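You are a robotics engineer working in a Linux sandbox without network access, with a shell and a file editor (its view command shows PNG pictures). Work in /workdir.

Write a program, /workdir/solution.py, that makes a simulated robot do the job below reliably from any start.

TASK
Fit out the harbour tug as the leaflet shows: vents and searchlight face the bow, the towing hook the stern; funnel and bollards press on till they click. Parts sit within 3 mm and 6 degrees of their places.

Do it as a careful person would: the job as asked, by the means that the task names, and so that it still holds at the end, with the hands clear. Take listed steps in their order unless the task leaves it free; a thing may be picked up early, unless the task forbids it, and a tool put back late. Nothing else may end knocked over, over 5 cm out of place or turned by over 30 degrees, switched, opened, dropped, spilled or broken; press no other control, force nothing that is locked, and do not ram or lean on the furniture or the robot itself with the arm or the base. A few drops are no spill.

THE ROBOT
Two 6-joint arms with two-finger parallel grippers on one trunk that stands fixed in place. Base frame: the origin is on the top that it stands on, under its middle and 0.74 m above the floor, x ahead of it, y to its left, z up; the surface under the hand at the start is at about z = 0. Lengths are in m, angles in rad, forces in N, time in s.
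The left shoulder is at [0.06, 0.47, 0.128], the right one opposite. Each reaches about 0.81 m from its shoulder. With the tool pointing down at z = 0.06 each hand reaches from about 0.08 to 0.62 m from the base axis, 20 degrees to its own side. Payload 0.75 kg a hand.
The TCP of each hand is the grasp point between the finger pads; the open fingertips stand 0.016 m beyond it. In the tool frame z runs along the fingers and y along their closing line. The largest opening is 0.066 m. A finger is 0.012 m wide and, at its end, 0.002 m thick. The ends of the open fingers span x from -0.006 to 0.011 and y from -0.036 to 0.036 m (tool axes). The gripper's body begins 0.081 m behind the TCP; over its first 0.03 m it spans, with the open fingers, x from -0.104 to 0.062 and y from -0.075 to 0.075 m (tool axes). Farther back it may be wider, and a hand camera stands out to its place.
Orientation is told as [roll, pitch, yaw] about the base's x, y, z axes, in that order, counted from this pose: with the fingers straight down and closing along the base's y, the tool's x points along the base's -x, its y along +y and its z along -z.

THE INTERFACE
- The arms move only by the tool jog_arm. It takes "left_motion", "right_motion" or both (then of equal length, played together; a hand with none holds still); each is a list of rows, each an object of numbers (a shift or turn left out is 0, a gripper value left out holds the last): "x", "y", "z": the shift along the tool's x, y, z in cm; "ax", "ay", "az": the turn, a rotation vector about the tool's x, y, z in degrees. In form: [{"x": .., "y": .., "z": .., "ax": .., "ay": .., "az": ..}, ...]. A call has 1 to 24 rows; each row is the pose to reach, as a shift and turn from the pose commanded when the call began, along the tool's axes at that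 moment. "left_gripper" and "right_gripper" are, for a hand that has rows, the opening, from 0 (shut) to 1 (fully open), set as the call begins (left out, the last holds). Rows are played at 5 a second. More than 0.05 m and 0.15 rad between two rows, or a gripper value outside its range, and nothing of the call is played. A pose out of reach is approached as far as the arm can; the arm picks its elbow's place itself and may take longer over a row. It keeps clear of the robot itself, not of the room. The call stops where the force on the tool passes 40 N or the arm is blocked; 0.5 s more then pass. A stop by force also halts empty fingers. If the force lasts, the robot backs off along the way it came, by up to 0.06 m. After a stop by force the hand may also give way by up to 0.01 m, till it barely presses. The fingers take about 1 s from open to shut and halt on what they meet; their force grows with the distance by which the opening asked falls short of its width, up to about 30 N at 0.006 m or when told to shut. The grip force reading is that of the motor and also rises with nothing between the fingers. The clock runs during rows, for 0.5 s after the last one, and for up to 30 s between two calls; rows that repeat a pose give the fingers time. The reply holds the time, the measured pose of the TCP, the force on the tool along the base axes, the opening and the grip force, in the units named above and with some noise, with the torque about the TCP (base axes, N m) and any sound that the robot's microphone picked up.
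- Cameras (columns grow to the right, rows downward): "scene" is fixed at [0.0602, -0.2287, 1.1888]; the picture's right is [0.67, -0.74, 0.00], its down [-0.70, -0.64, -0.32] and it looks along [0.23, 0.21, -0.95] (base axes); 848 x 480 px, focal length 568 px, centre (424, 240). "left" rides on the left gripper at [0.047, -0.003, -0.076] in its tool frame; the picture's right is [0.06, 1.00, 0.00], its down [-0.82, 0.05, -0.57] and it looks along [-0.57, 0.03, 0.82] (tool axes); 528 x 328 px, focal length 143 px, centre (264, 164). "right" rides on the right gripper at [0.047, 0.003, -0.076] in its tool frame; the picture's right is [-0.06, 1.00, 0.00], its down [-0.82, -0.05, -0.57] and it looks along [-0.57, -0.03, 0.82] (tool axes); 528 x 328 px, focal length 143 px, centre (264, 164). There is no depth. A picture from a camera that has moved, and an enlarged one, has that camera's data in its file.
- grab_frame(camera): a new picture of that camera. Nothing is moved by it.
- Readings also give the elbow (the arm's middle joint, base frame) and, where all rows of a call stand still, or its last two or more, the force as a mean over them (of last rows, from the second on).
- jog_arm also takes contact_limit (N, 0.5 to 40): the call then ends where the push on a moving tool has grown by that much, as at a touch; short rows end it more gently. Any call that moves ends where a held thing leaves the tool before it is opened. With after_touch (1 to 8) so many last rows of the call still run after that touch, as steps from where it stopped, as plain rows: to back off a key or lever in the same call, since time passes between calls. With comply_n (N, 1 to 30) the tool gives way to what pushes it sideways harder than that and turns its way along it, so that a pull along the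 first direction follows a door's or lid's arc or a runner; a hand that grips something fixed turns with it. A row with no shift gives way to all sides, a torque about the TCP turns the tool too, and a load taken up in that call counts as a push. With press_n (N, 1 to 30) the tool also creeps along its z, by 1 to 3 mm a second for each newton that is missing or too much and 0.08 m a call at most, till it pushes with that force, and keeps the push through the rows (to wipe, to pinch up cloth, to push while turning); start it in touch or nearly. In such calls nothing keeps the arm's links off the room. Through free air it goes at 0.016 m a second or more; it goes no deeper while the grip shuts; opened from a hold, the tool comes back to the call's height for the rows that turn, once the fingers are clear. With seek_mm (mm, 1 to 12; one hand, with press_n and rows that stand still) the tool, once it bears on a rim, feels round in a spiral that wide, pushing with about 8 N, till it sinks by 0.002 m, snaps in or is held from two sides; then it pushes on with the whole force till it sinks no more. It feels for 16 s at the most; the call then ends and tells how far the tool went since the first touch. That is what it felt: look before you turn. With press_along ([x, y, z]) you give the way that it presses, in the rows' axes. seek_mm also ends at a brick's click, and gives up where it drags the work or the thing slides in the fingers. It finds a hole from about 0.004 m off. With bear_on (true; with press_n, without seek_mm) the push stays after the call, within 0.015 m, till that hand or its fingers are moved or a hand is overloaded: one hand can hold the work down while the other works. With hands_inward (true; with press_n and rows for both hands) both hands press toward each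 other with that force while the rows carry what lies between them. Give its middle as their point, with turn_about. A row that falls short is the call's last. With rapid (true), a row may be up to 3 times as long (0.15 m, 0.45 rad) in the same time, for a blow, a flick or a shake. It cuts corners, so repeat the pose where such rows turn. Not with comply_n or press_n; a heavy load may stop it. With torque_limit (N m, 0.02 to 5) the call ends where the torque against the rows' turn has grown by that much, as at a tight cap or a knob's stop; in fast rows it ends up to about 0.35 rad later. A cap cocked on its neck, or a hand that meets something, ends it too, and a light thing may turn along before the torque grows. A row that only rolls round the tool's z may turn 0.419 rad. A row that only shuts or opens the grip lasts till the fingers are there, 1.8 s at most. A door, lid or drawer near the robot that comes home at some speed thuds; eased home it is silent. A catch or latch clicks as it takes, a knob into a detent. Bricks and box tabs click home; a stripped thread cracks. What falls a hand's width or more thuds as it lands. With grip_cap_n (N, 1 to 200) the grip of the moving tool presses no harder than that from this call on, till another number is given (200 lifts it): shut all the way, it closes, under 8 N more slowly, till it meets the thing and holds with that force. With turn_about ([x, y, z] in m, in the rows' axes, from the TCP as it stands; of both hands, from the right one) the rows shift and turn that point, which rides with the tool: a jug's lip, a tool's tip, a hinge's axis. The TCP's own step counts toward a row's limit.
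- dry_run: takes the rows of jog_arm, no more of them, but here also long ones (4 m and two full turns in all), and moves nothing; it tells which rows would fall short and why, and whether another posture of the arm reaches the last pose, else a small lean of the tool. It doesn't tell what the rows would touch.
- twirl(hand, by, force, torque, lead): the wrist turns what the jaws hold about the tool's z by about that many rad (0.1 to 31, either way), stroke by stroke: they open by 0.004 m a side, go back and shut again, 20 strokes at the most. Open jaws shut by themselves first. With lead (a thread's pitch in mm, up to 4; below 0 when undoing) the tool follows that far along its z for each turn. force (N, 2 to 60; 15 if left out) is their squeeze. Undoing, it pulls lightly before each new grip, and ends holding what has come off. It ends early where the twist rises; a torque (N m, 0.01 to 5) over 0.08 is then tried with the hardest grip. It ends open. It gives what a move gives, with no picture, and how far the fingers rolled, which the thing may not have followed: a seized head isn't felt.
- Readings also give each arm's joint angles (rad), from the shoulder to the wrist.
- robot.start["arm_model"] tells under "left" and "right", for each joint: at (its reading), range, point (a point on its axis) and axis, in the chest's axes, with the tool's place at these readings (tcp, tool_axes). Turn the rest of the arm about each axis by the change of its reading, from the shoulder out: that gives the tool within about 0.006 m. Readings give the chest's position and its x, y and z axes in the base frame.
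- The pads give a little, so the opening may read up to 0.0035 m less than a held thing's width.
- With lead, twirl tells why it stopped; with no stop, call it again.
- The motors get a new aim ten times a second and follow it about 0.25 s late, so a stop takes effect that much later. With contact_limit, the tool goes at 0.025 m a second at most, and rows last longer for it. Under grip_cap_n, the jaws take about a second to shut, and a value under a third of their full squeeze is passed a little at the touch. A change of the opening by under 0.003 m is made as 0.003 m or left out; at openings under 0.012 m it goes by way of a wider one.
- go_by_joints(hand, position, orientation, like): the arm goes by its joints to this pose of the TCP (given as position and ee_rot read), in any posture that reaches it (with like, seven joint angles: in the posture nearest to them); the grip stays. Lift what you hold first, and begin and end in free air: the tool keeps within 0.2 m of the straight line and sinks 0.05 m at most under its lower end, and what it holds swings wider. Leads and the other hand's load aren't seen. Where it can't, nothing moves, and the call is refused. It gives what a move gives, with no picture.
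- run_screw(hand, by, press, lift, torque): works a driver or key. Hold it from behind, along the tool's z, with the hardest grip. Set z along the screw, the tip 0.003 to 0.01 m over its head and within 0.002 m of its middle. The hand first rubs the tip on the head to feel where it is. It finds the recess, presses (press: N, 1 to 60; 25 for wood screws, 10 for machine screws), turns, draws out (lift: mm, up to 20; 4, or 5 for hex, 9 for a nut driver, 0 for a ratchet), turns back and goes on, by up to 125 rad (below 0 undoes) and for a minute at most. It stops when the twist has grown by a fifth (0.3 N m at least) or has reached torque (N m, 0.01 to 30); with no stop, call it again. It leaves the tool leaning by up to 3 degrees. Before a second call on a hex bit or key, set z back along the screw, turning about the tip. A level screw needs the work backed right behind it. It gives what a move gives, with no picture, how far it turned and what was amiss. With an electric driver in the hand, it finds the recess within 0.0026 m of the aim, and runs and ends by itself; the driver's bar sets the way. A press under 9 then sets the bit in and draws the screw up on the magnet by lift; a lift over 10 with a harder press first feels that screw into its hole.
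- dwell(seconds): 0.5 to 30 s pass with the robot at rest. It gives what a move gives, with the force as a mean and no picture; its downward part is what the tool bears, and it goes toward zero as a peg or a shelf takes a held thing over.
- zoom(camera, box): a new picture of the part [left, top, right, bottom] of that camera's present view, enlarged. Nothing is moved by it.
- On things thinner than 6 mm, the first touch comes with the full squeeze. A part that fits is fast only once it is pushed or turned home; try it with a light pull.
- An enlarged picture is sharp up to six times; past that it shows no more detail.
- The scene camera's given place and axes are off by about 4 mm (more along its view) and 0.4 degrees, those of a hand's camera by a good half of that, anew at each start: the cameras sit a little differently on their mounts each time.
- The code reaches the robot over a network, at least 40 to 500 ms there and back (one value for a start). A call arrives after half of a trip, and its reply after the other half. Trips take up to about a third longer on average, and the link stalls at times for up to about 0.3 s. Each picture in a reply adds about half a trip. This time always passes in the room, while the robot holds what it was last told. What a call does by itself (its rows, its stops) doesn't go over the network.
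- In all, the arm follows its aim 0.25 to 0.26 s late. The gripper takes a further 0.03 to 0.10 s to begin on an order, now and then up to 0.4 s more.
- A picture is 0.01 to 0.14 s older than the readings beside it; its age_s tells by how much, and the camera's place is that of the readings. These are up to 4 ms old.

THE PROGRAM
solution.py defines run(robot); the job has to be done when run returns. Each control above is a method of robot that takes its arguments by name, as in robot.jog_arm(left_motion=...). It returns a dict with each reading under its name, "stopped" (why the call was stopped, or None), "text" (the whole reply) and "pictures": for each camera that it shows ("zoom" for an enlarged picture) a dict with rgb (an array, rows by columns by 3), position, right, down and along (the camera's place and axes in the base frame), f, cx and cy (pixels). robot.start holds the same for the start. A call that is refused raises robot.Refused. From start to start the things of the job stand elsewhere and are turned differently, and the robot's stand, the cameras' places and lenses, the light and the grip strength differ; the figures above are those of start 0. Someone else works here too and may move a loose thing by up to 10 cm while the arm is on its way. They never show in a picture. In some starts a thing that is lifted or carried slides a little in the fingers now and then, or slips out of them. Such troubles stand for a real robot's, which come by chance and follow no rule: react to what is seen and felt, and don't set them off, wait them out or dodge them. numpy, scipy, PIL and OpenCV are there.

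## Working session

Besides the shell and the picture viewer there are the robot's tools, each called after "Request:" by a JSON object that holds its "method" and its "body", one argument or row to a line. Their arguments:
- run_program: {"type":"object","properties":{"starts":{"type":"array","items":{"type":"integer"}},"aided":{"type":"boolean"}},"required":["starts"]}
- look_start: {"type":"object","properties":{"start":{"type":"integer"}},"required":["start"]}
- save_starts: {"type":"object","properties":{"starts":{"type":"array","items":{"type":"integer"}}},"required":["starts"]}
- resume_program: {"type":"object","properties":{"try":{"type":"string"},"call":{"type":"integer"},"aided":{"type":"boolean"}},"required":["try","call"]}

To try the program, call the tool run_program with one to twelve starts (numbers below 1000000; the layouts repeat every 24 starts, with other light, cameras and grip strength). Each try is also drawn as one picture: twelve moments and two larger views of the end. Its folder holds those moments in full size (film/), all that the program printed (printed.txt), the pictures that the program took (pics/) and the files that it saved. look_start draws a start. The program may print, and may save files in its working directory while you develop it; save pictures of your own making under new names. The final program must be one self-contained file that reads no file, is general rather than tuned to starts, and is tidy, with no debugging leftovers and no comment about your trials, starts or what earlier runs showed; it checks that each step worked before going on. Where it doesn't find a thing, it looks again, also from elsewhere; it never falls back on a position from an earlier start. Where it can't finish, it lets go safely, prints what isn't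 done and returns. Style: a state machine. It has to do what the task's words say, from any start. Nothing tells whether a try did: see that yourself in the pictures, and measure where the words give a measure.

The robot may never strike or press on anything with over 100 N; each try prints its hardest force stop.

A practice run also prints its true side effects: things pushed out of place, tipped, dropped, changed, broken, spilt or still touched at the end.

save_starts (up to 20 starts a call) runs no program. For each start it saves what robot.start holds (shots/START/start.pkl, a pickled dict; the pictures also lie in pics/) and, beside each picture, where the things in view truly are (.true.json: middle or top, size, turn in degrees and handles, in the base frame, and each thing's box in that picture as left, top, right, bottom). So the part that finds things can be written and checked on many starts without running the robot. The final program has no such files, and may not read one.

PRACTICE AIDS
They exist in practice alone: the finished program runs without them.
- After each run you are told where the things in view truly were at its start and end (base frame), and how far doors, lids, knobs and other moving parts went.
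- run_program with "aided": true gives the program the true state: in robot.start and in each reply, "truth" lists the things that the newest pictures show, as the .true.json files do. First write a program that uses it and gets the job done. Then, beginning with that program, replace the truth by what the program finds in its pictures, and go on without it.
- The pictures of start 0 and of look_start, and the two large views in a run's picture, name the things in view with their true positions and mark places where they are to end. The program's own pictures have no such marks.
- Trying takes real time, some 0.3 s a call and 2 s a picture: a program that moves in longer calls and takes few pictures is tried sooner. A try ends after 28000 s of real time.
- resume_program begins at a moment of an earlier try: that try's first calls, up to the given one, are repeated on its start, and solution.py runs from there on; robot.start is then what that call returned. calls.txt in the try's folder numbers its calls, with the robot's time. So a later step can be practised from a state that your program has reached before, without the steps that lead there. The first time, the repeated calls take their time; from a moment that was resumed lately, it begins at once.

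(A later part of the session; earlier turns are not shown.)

```bash
cd /workdir && cat src/l_job.py
```

```text
# ---------------------------------------------------------------- the job


class Job:
    """The state machine: each state does one step, checks it, and gives the next state."""

    MOST_TRIES, MOST_PRESSES, MOST_SEARCHES, MOST_TROUBLES = 16, 7, 4, 40
    BUILT_OVER = (2, 3, 7, 8)

    def __init__(self, robot):
        self.rig = Rig(robot, self.hear)
        self.site = Site(self.rig)
        self.arms = list(self.rig.arms.values())
        self.slot = self.move = self.thing = self.arm = self.seat = self.hunch = None
        self.most_fitted = self.tries = self.misses = self.searches = self.troubles = self.repeats = self.pecks = 0
        self.upset = self.quitting = False
        self.stations, self.fits, self.last_seen = [], [], None

    def hear(self, snapped):
        """Notes that the clicking part nearest to a hand has snapped home, or has popped off again."""
        def distance(slot):
            return min(gap(arm.pose(), self.site.place_of(slot))[0] for arm in self.arms)
        if self.site.hull_start is not None:
            slot = min((slot for slot in self.site.slots if slot.kind.clicks), key=distance)
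            slot.clicked, slot.reviewed = snapped, False

    def wake(self):
        for arm in self.arms:
            arm.take_up()
        for arm in self.arms:
            park(self.site, arm)
        return self.find_hull

    def find_hull(self):
        """Looks for the hull from above, or else with the hands' cameras."""
        site = self.site
        if site.find_hull(self.rig.shoot("scene")):
            return self.measure
        for arm in self.arms:
            travel(site, arm, arm.chain.solve(tool_at([0.33, arm.chain.base[1, 3] / 4, 0.3], 0))[0])
            if site.find_hull(self.rig.shoot(arm.side)):
                return self.measure
        return self.give_up

    def measure(self):
        """Finds the leaflet's stand, and how the arms' readings are off."""
        site = self.site
        for arm in self.arms:
            park(site, arm)
        shot = self.rig.shoot("scene")
        site.find_leaflet(shot)
        site.learn_from_hull(self.rig.shoot("scene", apply(site.hull(), HULL.box), 0.03))
        for arm in self.arms:
            calibrate(site, arm)
            park(site, arm)
        site.find_leaflet(shot)
        self.last_seen = site.hull()[:3, 3]
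        return self.survey

    def survey(self):
        """Looks over the whole table from above."""
        site = self.site
        for arm in self.arms:
            park(site, arm)
        site.unseen = table_points(site)
        scan(site, "scene", self.upset)
        return self.inspect

    def inspect(self):
        """Takes a hand's camera to one part that is unsure, or to one place that has been hidden."""
        site = self.site
        unsure = [thing for thing in site.loose() if thing.wants_a_look()]
        if unsure:
            thing = min(unsure, key=lambda thing: min(np.linalg.norm(thing.middle() - arm.pose()[:3, 3]) for arm in self.arms))
            arm = look_at(site, thing.skin(), 0.19 + 0.05 * bool(site.missing()), [thing], thing.eyes)
            thing.eyes.append(self.rig.eye(arm.side if arm else "scene")[:3, 3])
        elif site.missing() and len(site.unseen):
            near = np.linalg.norm(site.unseen[:, None] - site.unseen, axis=2) < 0.07
            best = np.argmax(near.sum(1) / (0.3 + np.linalg.norm(site.unseen - self.last_seen, axis=1)) ** 4)
            arm = look_at(site, site.unseen[near[best]], 0.25)
            site.unseen = site.unseen[np.linalg.norm(site.unseen - site.unseen[best], axis=1) > 0.03]
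        else:
            return self.search_deck if site.missing() and self.stations else self.choose
        if arm:
            scan(site, arm.side, self.upset)
        return self.inspect

    def look_about(self):
        """Looks for a part near the hand, when it isn't where it was thought to be."""
        site, thing = self.site, self.thing
        if thing in site.things:
            site.things.remove(thing)
        self.last_seen, self.upset = thing.middle(), self.upset or thing.kind.slender
        deck_first = self.last_seen[2] > 0.07 and self.misses % 3 < 2
        self.stations = deck_stations(site, self.last_seen, 0.16) if deck_first else []
        if deck_first:
            take_stock_aboard(site, self.rig.shoot(self.arm.side, thing.corners(), 0.04))
        scan(site, self.arm.side, self.upset)
        return self.search_deck

    def search_deck(self):
        """Looks for missing parts on one stretch of the deck."""
        site = self.site
        if not site.missing():
            return self.inspect
        if not self.stations:
            return self.survey
        points = self.stations.pop(0)
        arm = look_at(site, points, 0.2, [slot.thing for slot in site.fitted()], slant=0.25 * self.searches)
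        if arm:
            site.learn_from_hull(self.rig.zoom(arm.side, *CLEAR_OF_FINGERS))
            take_stock_aboard(site, self.rig.shoot(arm.side, points, 0.02))
        return self.search_deck

    def choose(self):
        """Turns to the next slot, once the parts that it would cover have had a second look."""
        site, self.thing, self.move = self.site, None, None
        slot = next((slot for slot in site.slots if not slot.thing), None)
        due = [done for done in site.fitted() if not done.reviewed
               and (not slot or done.step < slot.step and (done.step in self.BUILT_OVER or done.wants_click()))]
        if self.quitting or not slot and not due:
            return self.finish
        self.slot = due[0] if due else slot
        if due:
            return self.review
        if any(thing.wants_a_look() for thing in site.loose()):
            return self.inspect
        if site.missing() and self.searches < (self.MOST_SEARCHES if slot.kind in site.missing() else 1):
            self.searches, self.upset = self.searches + 1, True
            self.stations = deck_stations(site, self.last_seen, 1.0) if slot.kind in site.missing() else []
            return self.survey
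        self.tries = 1 if len(site.fitted()) > self.most_fitted else self.tries + 1
        self.most_fitted = max(self.most_fitted, len(site.fitted()))
        return self.plan_move if site.loose(slot.kind) and self.tries <= self.MOST_TRIES else self.give_up

    def plan_move(self):
        """Plans the next move: one that keeps a later part within reach, or else one for the slot."""
        site, kind, move = self.site, self.slot.kind, None
        for thing in site.loose():
            thing.raise_to_table()
        for thing in site.loose() if self.slot.step > 2 else ():
            if not move and not thing.vetted and thing.kind is not kind:
                move = forestall(site, thing)
                thing.vetted = not move or self.tries > 5
        if not move:
            self.misses += 1
            move, cost, self.slot = plan(site, kind)
            for thing in site.loose(kind) if cost > 3 * EASY_COST else ():
                other = make_room(site, thing) or (None if move else fetch(site, thing))
                if other:
                    move = other
                    break
            if not move or self.misses % 4 == 0:
                things = [move.thing] if move else site.loose(kind)
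                move = next(filter(None, (shove_aside(site, thing) for thing in things if not thing.aboard())), move)
        if not move:
            for thing in site.loose(kind):
                thing.sure, thing.eyes = thing.aboard(), []
            return self.inspect
        if isinstance(move, Move) and move.take.cost > 2 * EASY_COST and self.tries <= self.MOST_TRIES // 2:
            move = evict(site, move.thing, move.take, 3 * MM, 2 * EASY_COST) or move
        self.move, self.thing, self.arm, self.repeats, self.hunch = move, move.thing, move.arm, 0, None
        return self.shove if isinstance(move, Shove) else self.approach

    def shove(self):
        """Slides a part that the fingers can't get round to a freer place."""
        site, thing, arm, take = self.site, self.thing, self.arm, self.move.take
        go_above(site, take, take.empty, take.opening)
        before = thing.middle()
        if look_again(site, self.rig.shoot(arm.side, thing.corners(), 0.03), thing):
            if np.linalg.norm(thing.middle() - before) > 5 * MM:
                return self.choose
            self.upset = True
            for tool in [shifted(take.tool, 0.01 * unit(take.empty)), take.tool] + self.move.tools:
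                go(arm, tool, 0.008)
        return self.look_about

    def approach(self):
        """Takes the hand near the part, and has a last look at how that lies."""
        site, thing, move, planned = self.site, self.thing, self.move, self.move.take
        go_above(site, planned, planned.empty, planned.opening)
        held, room = inverse(thing.pose) @ planned.tool, Room(site.solids([thing]))
        tight = room.for_hand(planned.tool[None], planned.opening)[0]
        if not look_again(site, self.rig.shoot(self.arm.side, thing.corners(), 0.03), thing):
            return self.look_about
        tool, room = thing.pose @ held, Room(site.solids([thing]))
        take = Stance(room, thing.kind, thing.pose).best_access(self.arm, tool[None], [planned.grip], move.width)
        self.repeats += 1
        if not take or take.cost > planned.cost + EASY_COST or self.repeats > 3:
            shift, turn = gap(tool, planned.tool)
            if shift > 4 * MM or turn > 5 * DEG or room.for_hand(planned.tool[None], planned.opening)[0] < tight - 3 * MM:
                return self.choose
            planned.tool = shifted(planned.tool, apply(tool, PAD[:3, 3]) - apply(planned.tool, PAD[:3, 3]))
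            return self.pick
        shift, turn = gap(shifted(take.tool, take.empty), shifted(planned.tool, planned.empty))
        move.take = take
        return self.approach if shift > 0.012 or turn > 0.15 else self.pick

    def pick(self):
        thing, arm, take = self.thing, self.arm, self.move.take
        go(arm, shifted(take.tool, take.empty))
        if thing.aboard():
            self.site.doubt_fitted()
        if not grasp(take, thing, self.move.width):
            self.upset = True
            arm.shunned.append(take.tool)
            arm.set_fingers(take.opening)
            go(arm, shifted(take.tool, take.empty))
            return self.look_about
        thing.holder, arm.load, self.repeats = arm, thing, 0
        for shift in take.loaded:
            go(arm, shifted(take.tool, shift))
        return self.carry

    def carry(self):
        """Takes the part to just over its target, or over the open table if it sits badly in the fingers."""
        move, arm = self.move, self.arm
        self.repeats += 1
        leave = self.repeats < 5 and move.target.access_with(arm, self.thing.grip, move.width)
        if not leave or leave.cost > move.worst_leave:
            move.target, leave = place_for_load(self.site, arm, move.width) or way_back(self.site, move)
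            move.worst_leave = leave.cost + 2 * EASY_COST
        move.leave = leave
        go_above(self.site, leave, leave.loaded[-1])
        return self.align

    def align(self):
        """Looks at how the part sits in the fingers, and at where it is to go."""
        site, move, arm, thing = self.site, self.move, self.arm, self.thing
        if is_empty(arm, move.width):
            raise Trouble("the part is gone from the fingers")
        if not study_grip(site, arm) and move.target.seated and self.tries < 3:
            return self.put_aside
        shift, turn = gap(move.leave.grip, thing.grip)
        if (shift > 4 * MM or turn > 6 * DEG) and self.repeats < 6:
            return self.carry
        self.seat = move.leave.tool @ move.leave.grip
        if move.target.seated:
            self.seat = study_ground(site, arm, self.slot) @ inverse(move.target.pose) @ self.seat
            self.hunch, self.pecks = (self.hunch, self.pecks) if self.hunch else (Hunch(), 0)
            return self.insert if not self.slot.bearer or self.slot.bearer.reviewed else self.put_aside
        take_stock(site, self.rig.shoot(arm.side, apply(self.seat, thing.model.box), 0.04))
        room, leave = Room(site.solids()), move.leave
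        if min(room.for_load(self.seat[None], thing.model), room.for_hand(leave.tool[None], leave.opening)) < LEAST_ROOM:
            return self.put_aside if self.repeats < 8 else self.set_down
        return self.set_down

    def put_aside(self):
        """Gives up on the target, so that the part is carried to the open table."""
        self.repeats = max(self.repeats, 5)
        return self.carry

    def set_down(self):
        thing, arm = self.thing, self.arm
        tool = self.seat @ inverse(thing.grip)
        go(arm, shifted(tool, 0.008 * UP))
        bear_down(arm, shifted(tool, -MM * UP), 1.0, 0.006)
        thing.pose, thing.cov = self.seat, level_doubt(self.seat, 3, 0.5, 0.4, 4)
        thing.moves, thing.vetted, thing.holder = thing.moves + 1, True, None
        self.let_go(0.0)
        return self.choose

    def insert(self):
        """Makes one try at the seat; after a miss the grip is looked at anew."""
        site, thing, arm, slot = self.site, self.thing, self.arm, self.slot
        self.pecks += 1
        if try_seat(site, arm, slot, self.seat, self.hunch, 5.0 if thing.kind.clicks else 5.0 + min(2 * self.tries, 8)):
            if slot.bearer and not thing.kind.clicks:
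                self.seat = site.home_of(slot)
                take_up_play(arm, self.seat)
            site.fit_into(slot, thing)
            self.fits = []
            self.let_go(1.5)
            return self.verify
        study_grip(site, arm)
        shift, turn = gap(self.move.leave.grip, thing.grip)
        if self.pecks % 6 and shift < 4 * MM and turn < 6 * DEG:
            return self.insert
        go(arm, shifted(arm.pose(), 0.02 * UP))
        arm.take_up()
        if self.pecks >= 12 + 2 * min(self.tries, 4):
            arm.shunned.append(self.move.leave.tool)
            return self.put_aside
        return self.carry

    def let_go(self, force):
        """Centres the part, opens the fingers while it bears on its seat with a force, and draws the hand away."""
        arm, leave = self.arm, self.move.leave
        nudge = np.clip(1.5 * (self.seat - arm.pose() @ self.thing.grip)[:3, 3], -MM, MM) * [1, 1, 0]
        arm.load, self.misses = None, 0
        arm.slide(shifted(arm.pose(), nudge), push=-force * UP)
        here = arm.pose()
        arm.set_fingers(leave.opening)
        if gap(here, arm.pose())[0] > 1.5 * MM:
            ease_to(arm, here, (1.0, 1.0, 1.0), 2)
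        go(arm, shifted(here, leave.empty))

    def review(self):
        """Goes for a second look at a fitted part, from a side that shows its height."""
        site, thing = self.site, self.slot.thing
        self.thing, self.slot.reviewed, thing.eyes, self.fits = thing, True, [], []
        if not seen_aslant(site, self.arm, thing):
            self.arm = look_at(site, thing.skin(), 0.18, [thing], slant=0.7) or self.arm
        return self.verify

    def verify(self):
        """Looks whether the part sits in its place, and again from elsewhere if it doesn't seem to."""
        site, thing, slot = self.site, self.thing, self.slot
        if self.fits:
            self.arm = look_at(site, thing.skin(), 0.17, [thing], thing.eyes, 0.6) or self.arm
        self.seat = study_ground(site, self.arm, slot)
        shot = self.rig.shoot(self.arm.side, apply(self.seat, thing.model.box), 0.014)
        self.fits.append(study_seated(site, shot, thing, self.seat))
        thing.eyes.append(shot.pose()[:3, 3])
        if sum(1 if fit.seated else -int(borne_out(fit)) for fit in self.fits) < 1:
            if len(self.fits) == 1 and self.move and not borne_out(self.fits[0]):
                return self.feel
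            return self.verify if len(self.fits) < 3 + any(fit.seated for fit in self.fits) else self.mend
        play = np.clip((inverse(self.seat) @ self.fits[-1].pose)[:3, 3], -MM, MM) * [0.6, 0.6, 0]
        thing.pose, self.searches = site.place_of(slot) @ frame(play), 0
        return self.press if slot.wants_click() and slot.presses < self.MOST_PRESSES else self.choose

    def feel(self):
        """Shuts the fingers that have just let go of a part, in case it has stayed on one of them."""
        thing, arm = self.thing, self.arm
        arm.set_fingers(0.0)
        if is_empty(arm, self.move.width):
            arm.set_fingers(self.move.leave.opening)
            return self.verify
        self.slot.clear()
        thing.slot, thing.holder, arm.load, self.repeats = None, arm, thing, 0
        return self.carry

    def mend(self):
        """Decides what is to be done about a part that isn't in its place."""
        thing, slot, fit = self.thing, self.slot, max(self.fits, key=lambda fit: fit.support)
        if borne_out(fit) and on_its_stud(thing.kind, self.seat, fit.pose) and slot.presses < 2 and thing.votes.argmax() == 0:
            return self.press
        slot.clear()
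        self.site.doubt_fitted()
        thing.slot, self.upset = None, True
        if not borne_out(fit):
            return self.look_about
        thing.pose = fit.pose
        thing.face_as_seen()
        thing.cov = level_doubt(thing.pose, 1, 1, 2, 2)
        return self.choose

    def press(self):
        """Presses a part home with the shut fingertips."""
        site, thing, slot = self.site, self.thing, self.slot
        slot.presses, thing.eyes, self.fits, self.move = slot.presses + 1, [], [], None
        access = way_to_press(site, thing)
        if access:
            self.arm = arm = access.arm
            go_above(site, access, access.empty, 0.0)
            top = apply(study_ground(site, arm, slot), thing.kind.crown)
            tool = shifted(access.tool, top - apply(thing.pose, thing.kind.crown))
            touch_top(arm, slot, tool)
            press_home(arm, slot, min(28 + slot.presses, 30) if thing.kind.clicks else 20)
            go(arm, shifted(tool, 0.01 * UP))
            go(arm, shifted(tool, access.empty))
            arm.set_fingers(FULL_OPENING / 2)
            if slot.wants_click():
                arm.shunned.append(access.tool)
        return self.verify

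    def recover(self):
        """Gets the arms going again after a step went wrong."""
        site, arm, thing = self.site, self.arm, self.thing
        self.troubles += 1
        self.quitting |= self.troubles > self.MOST_TROUBLES
        if self.troubles > self.MOST_TROUBLES + 6:
            return self.report
        if arm and arm.load:
            self.rig.call("dwell", seconds=1.0)
            if is_empty(arm, self.move.width):
                thing.pose, thing.holder, arm.load = arm.pose() @ thing.grip, None, None
                return self.find_dropped
        for one in self.arms:
            if one.adrift:
                back_off(site, one)
        if arm and arm.load:
            arm.shunned.append(self.move.leave.tool)
            return self.put_aside if self.quitting else self.carry
        if self.quitting:
            return self.finish
        if self.last_seen is None:
            return self.find_hull if site.hull_start is None else self.measure
        if thing and thing.slot:
            return self.verify
        if self.move:
            self.move.arm.shunned.append(self.move.take.tool)
        return self.inspect

    def find_dropped(self):
        """Frees the hand from which a part has slipped; over its seat, the part may have fallen into place."""
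        thing, arm, slot = self.thing, self.arm, self.slot
        self.upset = True
        self.site.things.remove(thing)
        for one in self.arms:
            back_off(self.site, one)
        arm.set_fingers(FULL_OPENING)
        if not self.move.target.seated or np.linalg.norm((thing.pose - self.move.target.pose)[:2, 3]) > 0.01:
            return self.look_about
        self.site.things.append(thing)
        self.site.fit_into(slot, thing)
        self.fits, self.move = [], None
        return self.verify

    def give_up(self):
        self.quitting = True
        return self.finish

    def finish(self):
        for arm in self.arms:
            park(self.site, arm)
        return self.report

    def report(self):
        undone = [slot.kind.name for slot in self.site.slots if not slot.thing]
        unheard = [slot.kind.name for slot in self.site.fitted() if slot.wants_click()]
        if undone:
            print("Not fitted: " + ", ".join(undone))
        if unheard:
            print("In place, but not heard to click: " + ", ".join(unheard))
        if not undone and not unheard:
            print("The tug is fitted out.")


def run(robot):
    job = Job(robot)
    state = job.wake
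    while state:
        try:
            state = state()
        except (Trouble, ValueError, IndexError, cv2.error):
            state = job.recover
```

```bash
cd /workdir && cat src/j_plan.py
```

```text
# ---------------------------------------------------------------- choosing grasps

LEAST_ROOM = -1.5 * MM
SPARE_OPENINGS = np.array([14, 9, 5.5]) * MM
PAD, TIPS = frame([PAD_MIDDLE * MM, 0, 12 * MM]), np.array([PAD_MIDDLE, 0, FINGERTIP]) * MM
# Where room is short the hand may stand askew to a part, which then turns in line with the pads as they close.
SKEW_ANGLES = np.array([(roll, twist) for roll in (0, 8, -8, 16, -16, 24, -24) for twist in (0, 14, -14, 28, -28)]) * DEG
SKEWS = PAD @ frames(np.zeros(3), spin(0, SKEW_ANGLES[:, 0]) @ spin(2, SKEW_ANGLES[:, 1])) @ inverse(PAD)
SKEW_COSTS = np.abs(SKEW_ANGLES) @ [9.0, 4.0] + np.maximum(np.abs(SKEW_ANGLES) - 20 * DEG, 0) @ [12.0, 12.0]
STAGING_COST, EASY_COST, HARD_COST, HOPELESS_COST = 3.0, 3.0, 8.5, 30.0
SHOVE_LEANS, SHOVE_CENTIMETRES = (0, 0.25, *np.arange(0.45, 1.0, 0.08)), (2, 3, 4, 7, 10)


def strain(arm, tools):
    """How awkward tool poses are for an arm; infinite where it can't take them."""
    higher = tools.copy()
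    higher[..., 2, 3] += 0.035
    slack = np.minimum(arm.chain.solve(tools)[1], arm.chain.solve(higher)[1])
    lean = np.arccos(np.clip(-tools[..., 2, 2], -1, 1))
    lowest = (tools[..., 2, :3] @ HAND_CORNERS.T).min(-1) + tools[..., 2, 3]
    reach = np.linalg.norm(tools[..., :2, 3] - arm.chain.base[:2, 3], axis=-1)
    cost = 0.6 * lean + 2 * lean ** 2 + 8 * np.maximum(0.25 - slack, 0) + 10 * np.maximum(reach - 0.56, 0)
    for failed in arm.shunned:
        near = np.linalg.norm(tools[..., :3, 3] - failed[:3, 3], axis=-1) < 0.025
        cost = cost + 2.5 * near * np.exp(8 * ((tools[..., :3, :3] * failed[:3, :3]).sum((-1, -2)) - 3))
    return np.where((slack > 0.02) & (lean < 95 * DEG) & (lowest > 0.008), cost, np.inf)


def tightness(room):
    return (np.maximum(6 * MM - room, 0) / (3 * MM)) ** 2


def girth(model, T):
    """The opening at which the finger blades just clear a part that has the pose T in the tool frame."""
    x, y, z = apply(T, model.points).T / MM
    back = FINGERTIP - z
    between = (back > -1) & (back < 35) & (np.abs(x - PAD_MIDDLE + 0.08 * back) < 6 + 0.28 * back)
    return 2 * (np.abs(y) - 0.1 * np.maximum(back, 0))[between].max(initial=0) * MM


class Access:
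    """How a hand gets at a part: the tool's pose, the opening, and shifts that lead away empty and loaded."""

    def __init__(self, arm, tool, grip, opening, empty, loaded, cost):
        self.arm, self.tool, self.grip, self.opening = arm, tool, grip, opening
        self.empty, self.loaded, self.cost = empty, loaded, cost


class Stance:
    """A pose in which a part is to be taken or left; it is seated if it fits into something there."""

    def __init__(self, room, kind, pose, seated=False, askew=False):
        self.room, self.kind, self.pose, self.seated, self.known = room, kind, pose, seated, {}
        self.skews, self.weight = len(SKEWS) if askew else 1, 1.5 if seated else 1.0

    def own_room(self, tools, opening, pose=None):
        """The least room between the hand and the part itself at each of the tool's poses."""
        model, tools = self.kind.model, inverse(self.pose if pose is None else pose) @ tools
        room = model.cover.distance(carried(tools, hand_at(opening)), 0.02).reshape(len(tools), -1) - 0.5 * HAND_ROOM
        if self.kind.slender:
            fingers = Cover([(solid, np.eye(4)) for solid in finger_solids(opening) + HAND_BODY])
            room = np.c_[room, fingers.distance(carried(np.linalg.inv(tools), model.points), 0.02).reshape(len(tools), -1)]
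        return room.min(1)

    def reachable(self, arm, tool, shifts):
        tools = frames(tool[:3, 3] + shifts, tool[:3, :3])
        postures, slack = arm.chain.solve(tools)
        return tools, np.where(slack > 0, self.room.for_links(arm, postures), -1)

    def leads_out(self, arm, tool, opening, load=None):
        """Whether the arm can rise into free air from a tool pose."""
        q = arm.chain.solve(tool)[0]
        return any(True for _ in Router(self.room, arm, [q], opening, load, 0.006).ways_up(q, 0.25))

    def way_empty(self, arm, tool, opening):
        """The least room on the way that frees the open hand, and its shift."""
        best = (LEAST_ROOM, None)
        for way in (-tool[:3, 2], UP, unit(UP - tool[:3, 2]))[:3 if tool[2, 2] > -0.99 else 1]:
            for length in (0.045, 0.03, 0.07, 0.1, 0.13):
                tools, links = self.reachable(arm, tool, np.outer(np.linspace(0, length, 9)[1:], way))
                own = self.own_room(tools, opening)
                room = min(links.min(), self.room.for_hand(tools, opening).min(), own.min() + 3 * MM)
                if room <= best[0] and length < 0.04:
                    break
                if room > best[0] and own[-1] > 0.009 and self.leads_out(arm, tools[-1], opening):
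                    best = (room, length * way)
                    break
            if best[0] > 5 * MM:
                break
        return best

    def way_loaded(self, arm, tool, grip, width):
        """The shifts that lift the part clear, sideways first if it lies under or hard by something."""
        sideways = [[reach * rot_z(turn)[:, 0] + 3 * MM * UP] for reach in (0.012, 0.025, 0.045)
                    for turn in np.arange(8) * np.pi / 4]
        held = tool @ grip
        start = self.room.for_load(held[None], self.kind.model, floor=False)[0]
        for first in [[]] + sideways * (not self.seated):
            corners = [0 * UP] + first + [sum(first) + (self.kind.entry * self.seated + 0.025) * UP]
            shifts = np.concatenate([np.linspace(a, b, 5)[1:] for a, b in zip(corners, corners[1:])])
            rooms = self.room.for_load(frames(held[:3, 3] + shifts, held[:3, :3]), self.kind.model, floor=False)
            if not self.seated and (rooms < np.minimum(start - 0.5 * MM + 0.1 * np.linalg.norm(shifts, axis=1), 3 * MM)).any():
                continue
            tools, links = self.reachable(arm, tool, shifts)
            if min(links.min(), self.room.for_hand(tools, width).min()) > LEAST_ROOM and self.leads_out(
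                    arm, tools[-1], width, (self.kind.model, grip)):
                return corners[1:]
        return None

    def blindness(self, arm, tool):
        """The cost of other things hiding the part's foot from the hand's camera, just before the part goes in."""
        points, lift = self.kind.model.points, (self.kind.entry + 0.02) * UP
        foot = apply(self.pose, points[points[:, 2] < 5 * MM][::4]) + lift
        return END_ON * self.room.cover.hides(foot, apply(tool, arm.lens()[:3, 3]) + lift).mean()

    def access(self, arm, tool, grip, width):
        """The best way for a hand to get at the part from a tool pose, to hold it with a grip, or None."""
        least = max(girth(self.kind.model, inverse(tool) @ self.pose), width)
        if not arm.load and (least > FULL_OPENING - 4 * MM or self.own_room(np.eye(4)[None], width + 3.2 * MM, grip)[0] < 0):
            return None
        spares = np.r_[22 * MM, SPARE_OPENINGS] if self.kind.slender and not self.seated else SPARE_OPENINGS
        openings, best, loaded = np.unique(np.clip(least + spares, 0.013, FULL_OPENING))[::-1], None, None
        blind = self.blindness(arm, tool) if self.seated else 0.0
        for opening in openings:
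            cost = (openings[0] - opening) / (0.57 * spares[0]) + blind
            shanks_shut = np.where(HAND_ROOM > 0, width, opening)
            room = min(self.room.for_hand(tool[None], spread_by)[0] for spread_by in (opening, shanks_shut))
            if room < LEAST_ROOM or best and best.cost <= cost + tightness(room):
                continue
            on_the_way, empty = self.way_empty(arm, tool, opening)
            loaded = loaded or empty is not None and self.way_loaded(arm, tool, grip, width)
            if loaded is None:
                return None
            cost += tightness(min(room, on_the_way)) + 1.5 * (len(loaded or ()) > 1)
            if empty is not None and (not best or cost < best.cost):
                best = Access(arm, tool, grip, opening, empty, loaded, cost)
        return best

    def best_access(self, arm, tools, grips, width, extras=0.0, bounds=None):
        """The best access from any of some tool poses, which have extra costs and are known to cost their bounds."""
        costs, best = strain(arm, tools) + extras, None
        bounds = costs if bounds is None else bounds
        for k in np.argsort(bounds)[:min(np.isfinite(bounds).sum(), 10)]:
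            if best and best.cost <= bounds[k] + 0.3:
                break
            access = self.access(arm, tools[k], grips[k], width)
            if access:
                access.cost += costs[k]
                best = access if not best or access.cost < best.cost else best
        return best

    def access_with(self, arm, grip, width):
        """The best access for a part that is held already."""
        tools = self.pose @ self.kind.equals @ inverse(grip)
        return self.best_access(arm, tools, [grip] * len(tools), width)

    def bounds(self, arm):
        """The least that each grasp can cost at each skew, by a rough check."""
        if arm not in self.known:
            tools = self.pose @ self.kind.grasps[:, None] @ SKEWS[:self.skews]
            costs = strain(arm, tools) + SKEW_COSTS[:self.skews]
            costs[self.seated & (self.kind.costs >= MAKESHIFT)] = np.inf
            costs[self.kind.leeways[:, None] < np.linalg.norm(SKEW_ANGLES[:self.skews], axis=1)] = np.inf
            near = np.isfinite(costs)
            openings = np.broadcast_to(self.kind.widths[:, None], near.shape)[near] + SPARE_OPENINGS[-1]
            rooms = self.room.roughly_for_hand(tools[near], np.minimum(openings, FULL_OPENING))
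            costs[near] += np.where(rooms > LEAST_ROOM, tightness(rooms), np.inf)
            self.known[arm] = costs
        return self.known[arm]

    def family_bounds(self, arm):
        """For each grasp that heads a family, the least that any grasp in it can cost."""
        bounds = np.full(len(self.kind.grasps), np.inf)
        np.minimum.at(bounds, self.kind.families, self.weight * self.bounds(arm).min(1))
        return bounds

    def family_access(self, arm, family):
        if (arm, family) not in self.known:
            members = self.kind.families == family
            grasps = self.kind.grasps[members]
            self.known[arm, family] = self.best_access(
                arm, (self.pose @ grasps[:, None] @ SKEWS[:self.skews]).reshape(-1, 4, 4),
                np.repeat(np.linalg.inv(grasps), self.skews, 0), self.kind.widths[family],
                np.tile(SKEW_COSTS[:self.skews], len(grasps)), self.bounds(arm)[members].ravel())
        return self.known[arm, family]


class Move:
    """One pick and place with a grasp of a certain family."""

    def __init__(self, thing, target, family, take, leave):
        self.thing, self.target, self.take, self.leave = thing, target, take, leave
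        self.arm, self.width = take.arm, thing.kind.widths[family]
        self.worst_leave = leave.cost + 2 * EASY_COST / target.weight
        self.cost = thing.kind.costs[family] + take.cost + target.weight * leave.cost


def by_cost(arms, stances, most):
    """Arms and families of grasps, in the order of the least that they can cost at all of some stances."""
    bounds = np.array([sum(stance.family_bounds(arm) for stance in stances) + stances[0].kind.costs for arm in arms])
    for index in np.argsort(bounds, axis=None)[:min(most, np.isfinite(bounds).sum())]:
        yield bounds.flat[index], arms[index // bounds.shape[1]], index % bounds.shape[1]


def best_move(arms, thing, source, target, limit=np.inf):
    """The cheapest move between two stances that costs less than the limit, or None."""
    best = None
    for bound, arm, family in by_cost(arms, (source, target), 80):
        if bound >= (best.cost - 0.3 if best else limit):
            break
        take = source.family_access(arm, family)
        leave = take and target.family_access(arm, family)
        move = leave and Move(thing, target, family, take, leave)
        if move and move.cost < (best.cost if best else limit):
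            best = move
    return best


def workable(arms, stance, count):
    """Some arms and families of grasps that can get at a stance, with their costs, the cheapest first."""
    found = []
    for bound, arm, family in by_cost(arms, [stance], 120):
        if len(found) >= count and bound > min(entry[0] for entry in found) - 0.3:
            break
        access = stance.family_access(arm, family)
        if access:
            found.append((access.cost + stance.kind.costs[family], arm, family))
    return sorted(found, key=lambda entry: entry[0])[:count]


def least_cost(arms, stance):
    return min((cost for cost, _, _ in workable(arms, stance, 1)), default=np.inf)


def source_of(arms, room, thing):
    """A part's stance where it is, with skewed grasps if no plain one is easy."""
    plain = Stance(room, thing.kind, thing.pose)
    return plain if least_cost(arms, plain) < EASY_COST else Stance(room, thing.kind, thing.pose, askew=True)


def free_places(site, thing, keep_clear):
    """Some places spread over the open table where a part could be left, and what speaks against each."""
    places = np.stack(np.meshgrid(np.arange(0.03, 0.53, 0.02), np.arange(-0.42, 0.43, 0.02), [0.0]), -1).reshape(-1, 3)
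    hull, cover = site.hull()[:3, 3], Cover(site.solids([thing]) + list(keep_clear))
    places = places[(places[:, 0] < hull[0] + 0.05) | (np.abs(places[:, 1] - hull[1]) > 0.25)]
    radius = np.linalg.norm(thing.model.size[:2]) / 2
    spare = np.min([cover.distance(places + z * UP, radius + 0.08) for z in (0.012, 0.04, 0.07)], 0) - radius
    costs = np.where(spare > 0.012, 25 * (0.08 - spare) + np.linalg.norm(places - thing.middle(), axis=1), np.inf)
    reach = np.linalg.norm([places - arm.chain.base[:3, 3] for arm in site.rig.arms.values()], axis=2).min(0)
    costs += 30 * np.maximum(reach - 0.47, 0)
    found = []
    while len(found) < 10 and np.isfinite(costs.min()):
        found.append((costs.min(), places[costs.argmin()]))
        costs[np.linalg.norm(places - found[-1][1], axis=1) < 0.09] = np.inf
    return found


def stages(site, thing, rest, stances, keep_clear):
    """Poses of a part in one rest on the open table, each with the least that moves to some stances can cost."""
    kind, places = thing.kind, free_places(site, thing, keep_clear)
    turns = spin(2, np.arange(12) * np.pi / 6 / (kind.turns if abs(rest[2, 2]) > 0.99 else 1))
    poses = np.array([frame(place, turn) @ rest for _, place in places for turn in turns]).reshape(-1, 4, 4)
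    tools = rest @ kind.grasps
    clear = (tools[:, 2, 2] < 0.1) & (Room([]).roughly_for_hand(tools, kind.widths + SPARE_OPENINGS[-1]) > LEAST_ROOM)
    least = np.full((len(stances), len(poses)), np.inf)
    for arm in site.rig.arms.values():
        bounds = np.array([stance.family_bounds(arm) + kind.costs for stance in stances])[:, kind.families]
        useful = clear & np.isfinite(bounds).any(0)
        strains = strain(arm, poses[:, None] @ kind.grasps[useful])
        least = np.minimum(least, (bounds[:, None, useful] + strains).min(2, initial=np.inf))
    costs = least.sum(0) + np.repeat([cost for cost, _ in places], len(turns))
    return [(cost, pose) for cost, pose in zip(costs, poses) if cost < np.inf]


def move_by_stages(site, thing, source, target, limit=np.inf, keep_clear=()):
    """The first of two moves that take a part to its target by way of the table, and their cost together."""
    kind, arms, best = thing.kind, list(site.rig.arms.values()), None
    rests = [rest for rest in kind.rests if rest[2, 2] > (-0.2 if thing.fallen() or kind.clicks else 0.9)]
    found = [entry for rest in rests for entry in stages(site, thing, rest, (source, target), keep_clear)]
    tried = []
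    for bound, pose in sorted(found, key=lambda entry: entry[0]):
        if len(tried) > (5 if best else 15) or bound > limit + 0.5:
            break
        if sum(gap(pose, other)[0] < 0.03 for other in tried) < 3:
            tried.append(pose)
            second = best_move(arms, thing, Stance(target.room, kind, pose), target, limit)
            first = second and best_move(arms, thing, source, Stance(source.room, kind, pose), limit - second.cost)
            if first:
                best, limit = first, first.cost + second.cost
    return best, limit


def move_aside(site, thing, source, keep_clear=()):
    """A move that takes a part to a free place, as upright as it can be turned."""
    for rest in sorted(thing.kind.rests, key=lambda rest: -rest[2, 2]):
        for _, pose in sorted(stages(site, thing, rest, [source], keep_clear), key=lambda entry: entry[0])[:24:4]:
            move = best_move(list(site.rig.arms.values()), thing, source, Stance(source.room, thing.kind, pose))
            if move:
                return move
    return None


def plan(site, kind):
    """The next move that brings a part of a kind toward a slot, what it costs to get there, and the slot."""
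    arms, best = list(site.rig.arms.values()), (None, np.inf, None)
    sources = {thing: source_of(arms, Room(site.solids([thing])), thing) for thing in site.loose(kind)}
    room = Room(site.solids(list(sources)))
    targets = {slot: Stance(room, kind, site.place_of(slot), True) for slot in site.slots_for(kind)}
    pairs = [(thing, slot, (sources[thing], targets[slot])) for thing in sources for slot in targets]
    pairs.sort(key=lambda pair: min((bound for bound, _, _ in by_cost(arms, pair[2], 1)), default=np.inf))
    for thing, slot, (source, target) in pairs:
        move = best_move(arms, thing, source, target, best[1] - 0.3)
        best = (move, move.cost, slot) if move else best
    for thing, slot, (source, target) in pairs:
        staging = STAGING_COST * (1 + thing.moves)
        if best[1] < staging + 4 * kind.clicks or best[0] and not best[0].target.seated:
            break
        move, cost = move_by_stages(site, thing, source, target, best[1] - staging)
        best = (move, cost + staging, slot) if move else best
    return best


def fetch(site, thing, keep_clear=()):
    """A move that takes a part to where it will be easy to fit from."""
    slot = site.slots_for(thing.kind)[-1]
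    source = source_of(list(site.rig.arms.values()), Room(site.solids([thing])), thing)
    target = Stance(Room(site.solids([thing], slot)), thing.kind, site.place_of(slot), True)
    return move_by_stages(site, thing, source, target, np.inf, keep_clear)[0] or move_aside(site, thing, source, keep_clear)


def evict(site, thing, take, least_room, limit):
    """A move, with a grasp cheaper than a limit, for a loose part that stands too near the hand's way to another; or None."""
    others = [other for other in site.loose() if other is not thing]
    tools = frames(take.tool[:3, 3] + np.linspace(0 * UP, take.empty, 6), take.tool[:3, :3])
    rooms = [Room(other.model.placed(other.pose)).for_hand(tools, take.opening, floor=False).min() for other in others]
    swept_out = [(solid, tool) for tool in tools[::5] for solid in HAND_BODY + finger_solids(take.opening)]
    for k in np.argsort(rooms):
        move = rooms[k] < least_room and fetch(site, others[k], swept_out)
        if move and move.take.cost < limit:
            return move
    return None


def make_room(site, thing):
    """A move that takes away a loose part which keeps the hand from another, if that helps much."""
    arms = list(site.rig.arms.values())
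    alone = source_of(arms, Room(site.solids(site.loose())), thing)
    now = least_cost(arms, source_of(arms, Room(site.solids([thing])), thing))
    for cost, arm, family in workable(arms, alone, 4):
        move = cost < now - STAGING_COST and evict(site, thing, alone.family_access(arm, family), 5 * MM, now)
        if move:
            return move
    return None


def forestall(site, thing):
    """A move that is needed now because the parts fitted meanwhile would keep the hand from a part, or None."""
    arms, slot = list(site.rig.arms.values()), site.slots_for(thing.kind)[-1]
    gone = [other for other in site.loose() if site.slots_for(other.kind)[-1].step < slot.step] + [thing]
    later = least_cost(arms, source_of(arms, Room(site.solids(gone, slot)), thing))
    if later < EASY_COST + 1:
        return None
    now = least_cost(arms, source_of(arms, Room(site.solids([thing])), thing))
    alone = least_cost(arms, source_of(arms, Room(site.solids(site.loose())), thing))
    move = alone < later - STAGING_COST and (make_room(site, thing) or now < later - 1 and fetch(site, thing))
    return move or later > HARD_COST and (fetch(site, thing) or shove_aside(site, thing)) or None


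def place_for_load(site, arm, width):
    """A stance on the open table, and its access, in which the part can be left that an arm holds; or None."""
    thing, room = arm.load, Room(site.solids())
    places, hanging = free_places(site, thing, ()), frame(axes=DOWNWARD) @ thing.grip
    lowest = min(apply(hanging, thing.model.points)[:, 2].min(), -(FINGERTIP + 2) * MM)
    for rest in sorted(thing.kind.rests, key=lambda rest: -rest[2, 2]) + [shifted(hanging, -lowest * UP)]:
        poses = np.array([frame(place, turn) @ rest for _, place in places for turn in spin(2, np.arange(12) * np.pi / 6)])
        strains = strain(arm, poses[:, None] @ thing.kind.equals @ inverse(thing.grip)).min(1)
        costs = strains + np.repeat([cost for cost, _ in places], 12)
        for k in np.argsort(costs)[:min(8, (strains < 2 * EASY_COST).sum())]:
            stance = Stance(room, thing.kind, poses[k])
            access = stance.access_with(arm, thing.grip, width)
            if access:
                return stance, access
    return None


def way_back(site, move):
    """A stance, and its access, in which a held part goes back to where it was taken from."""
    take, grip = move.take, move.thing.grip
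    return (Stance(Room(site.solids()), move.thing.kind, take.tool @ grip),
            Access(take.arm, take.tool, grip, take.opening, take.empty, take.loaded, take.cost))


def pointing(tips, leans):
    """Tool poses that bring the shut fingertips to a point, in many turns at each of some leans."""
    twists = spin(2, np.arange(12) * np.pi / 6)
    axes = np.concatenate([rot_z(turn) @ rot_y(lean) @ rot_z(-turn) @ twists @ DOWNWARD for lean in leans
                           for turn in np.linspace(0, 2 * np.pi, max(int(90 * lean ** 2), 12) if lean else 1, endpoint=False)])
    return frames(tips - axes @ TIPS, axes)


def rough_cost(room, arm, tools, opening=0.0):
    """Roughly what it costs to hold the empty hand at each of some tool poses."""
    costs = strain(arm, tools)
    near = np.isfinite(costs)
    rooms = room.roughly_for_hand(tools[near], np.full(near.sum(), opening))
    costs[near] += np.where(rooms > LEAST_ROOM, tightness(rooms), np.inf)
    return costs


def way_to_press(site, thing):
    """The best access for shut fingers to the top of a part that stands in its seat, or None."""
    top = apply(thing.pose, thing.kind.crown)
    tools, stance, found = pointing(top, (0, 0.12, 0.25)), Stance(Room(site.solids([thing])), thing.kind, thing.pose), []
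    for arm in site.rig.arms.values():
        costs = rough_cost(stance.room, arm, tools) + np.linalg.norm(top - arm.chain.base[:3, 3]) * 4
        for k in np.argsort(costs)[:min(6, np.isfinite(costs).sum())]:
            room, empty = stance.way_empty(arm, shifted(tools[k], 6 * MM * UP), 0.0)
            if empty is not None:
                found.append(Access(arm, tools[k], None, 0.0, empty, None, costs[k] + tightness(room)))
    return min(found, key=lambda access: access.cost, default=None)


class Shove:
    """A slide of a part along the table by shut fingers, which go through some poses from where their access ends."""

    def __init__(self, thing, take, tools):
        self.thing, self.take, self.arm, self.tools = thing, take, take.arm, tools


def slides_along(site, thing, room, way):
    """The slides one way for which a part has room, each with what it costs a hand to come down on where it ends."""
    least = min(room.for_load(thing.pose[None], thing.model, floor=False)[0] - MM, 3 * MM)
    slides = np.outer(np.arange(1, 11) * 0.01, way)
    free = room.for_load(frames(thing.pose[:3, 3] + slides, thing.pose[:3, :3]), thing.model, floor=False) > least
    longest = np.cumprod(free & on_table(thing.middle() + 1.5 * slides)).sum()
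    for slide in (slides[length - 1] for length in SHOVE_CENTIMETRES if length <= longest):
        tools = pointing((thing.middle() + slide) * [1, 1, 0] + 0.008 * UP, (0, 0.3, 0.6))
        costs = np.min([rough_cost(room, arm, tools, 0.05) for arm in site.rig.arms.values()], 0)
        if costs.min() < np.inf:
            yield slide, -1.5 * np.log(np.exp(-costs / EASY_COST).mean())


def prospect(site, thing, slide):
    """What a grasp should cost, loose parts aside, after a slide on which the part may stray to either side."""
    arms, room = list(site.rig.arms.values()), Room(site.solids(site.loose()))
    stray = np.cross(UP, 0.2 * slide + 4 * MM * unit(slide))
    outcomes = [Thing(thing.kind, shifted(thing.pose, slide + side * stray), thing.cov) for side in (-1, 0, 1)]
    return np.mean([min(least_cost(arms, source_of(arms, room, outcome)), HOPELESS_COST) for outcome in outcomes])


def behind(stance, arm, way):
    """The cheapest tool poses, and their costs, from which shut fingertips can shove a part one way."""
    points = apply(stance.pose, stance.kind.model.points)
    low = points[points[:, 2] < 0.028] * [1, 1, 0]
    rear = low.mean(0) + ((low - low.mean(0)) @ way).min() * way + 6 * MM * UP
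    tools = np.concatenate([pointing(rear - space * way, SHOVE_LEANS) for space in (8 * MM, 14 * MM)])
    costs = rough_cost(stance.room, arm, tools) - 1.5 * tools[:, :3, 2] @ way
    some = np.argsort(costs)[:min(200, np.isfinite(costs).sum())]
    some = some[stance.own_room(tools[some], 0.0) > 2 * MM] if len(some) else some
    return tools[some], costs[some]


def swung(tools, slide, share):
    """Tool poses after their fingertips have made a slide, a share of it by a turn about the wrist."""
    axes = Rotation.from_rotvec(share * np.cross(tools[:, :3, 2], slide) / HAND).as_matrix() @ tools[:, :3, :3]
    return frames(tools[:, :3, 3] + slide + (tools[:, :3, :3] - axes) @ TIPS, axes)


def shove_aside(site, thing):
    """A shove that takes a part to where it should be easier to get hold of, or None."""
    room, found = Room(site.solids([thing])), []
    stance = Stance(room, thing.kind, thing.pose)
    for way, arm in itertools.product(spin(2, np.arange(24) * np.pi / 12)[:, :, 0], site.rig.arms.values()):
        tools, costs = behind(stance, arm, way)
        for (slide, cost), share in itertools.product(slides_along(site, thing, room, way) if len(tools) else (), (0, 0.6, 1.2)):
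            paths = np.stack([swung(tools, part, share) for part in np.linspace(0, slide + 8 * MM * way, 5)], 1)
            totals = cost + costs + rough_cost(room, arm, paths[:, 1:]).max(1) + share
            found += [(totals[k], arm, paths[k], slide) for k in np.argsort(totals)[:9:4] if totals[k] < np.inf]
    found = sorted(found, key=lambda entry: entry[0])[:80]
    prospects = {slide: prospect(site, thing, np.array(slide)) for slide in {tuple(entry[3]) for entry in found}}
    for cost, arm, path, slide in sorted(found, key=lambda entry: entry[0] + prospects[tuple(entry[3])]):
        if room.for_hand(path, 0.0).min() > LEAST_ROOM:
            back = shifted(path[-1], -4 * MM * unit(slide))
            first = stance.way_empty(arm, path[0], 0.0)[1]
            last = Stance(room, thing.kind, shifted(thing.pose, slide + 4 * MM * unit(slide))).way_empty(arm, back, 0.0)[1]
            if first is not None and last is not None:
                return Shove(thing, Access(arm, path[0], None, 0.0, first, None, cost), [path[-1], back, shifted(back, last)])
    return None
```

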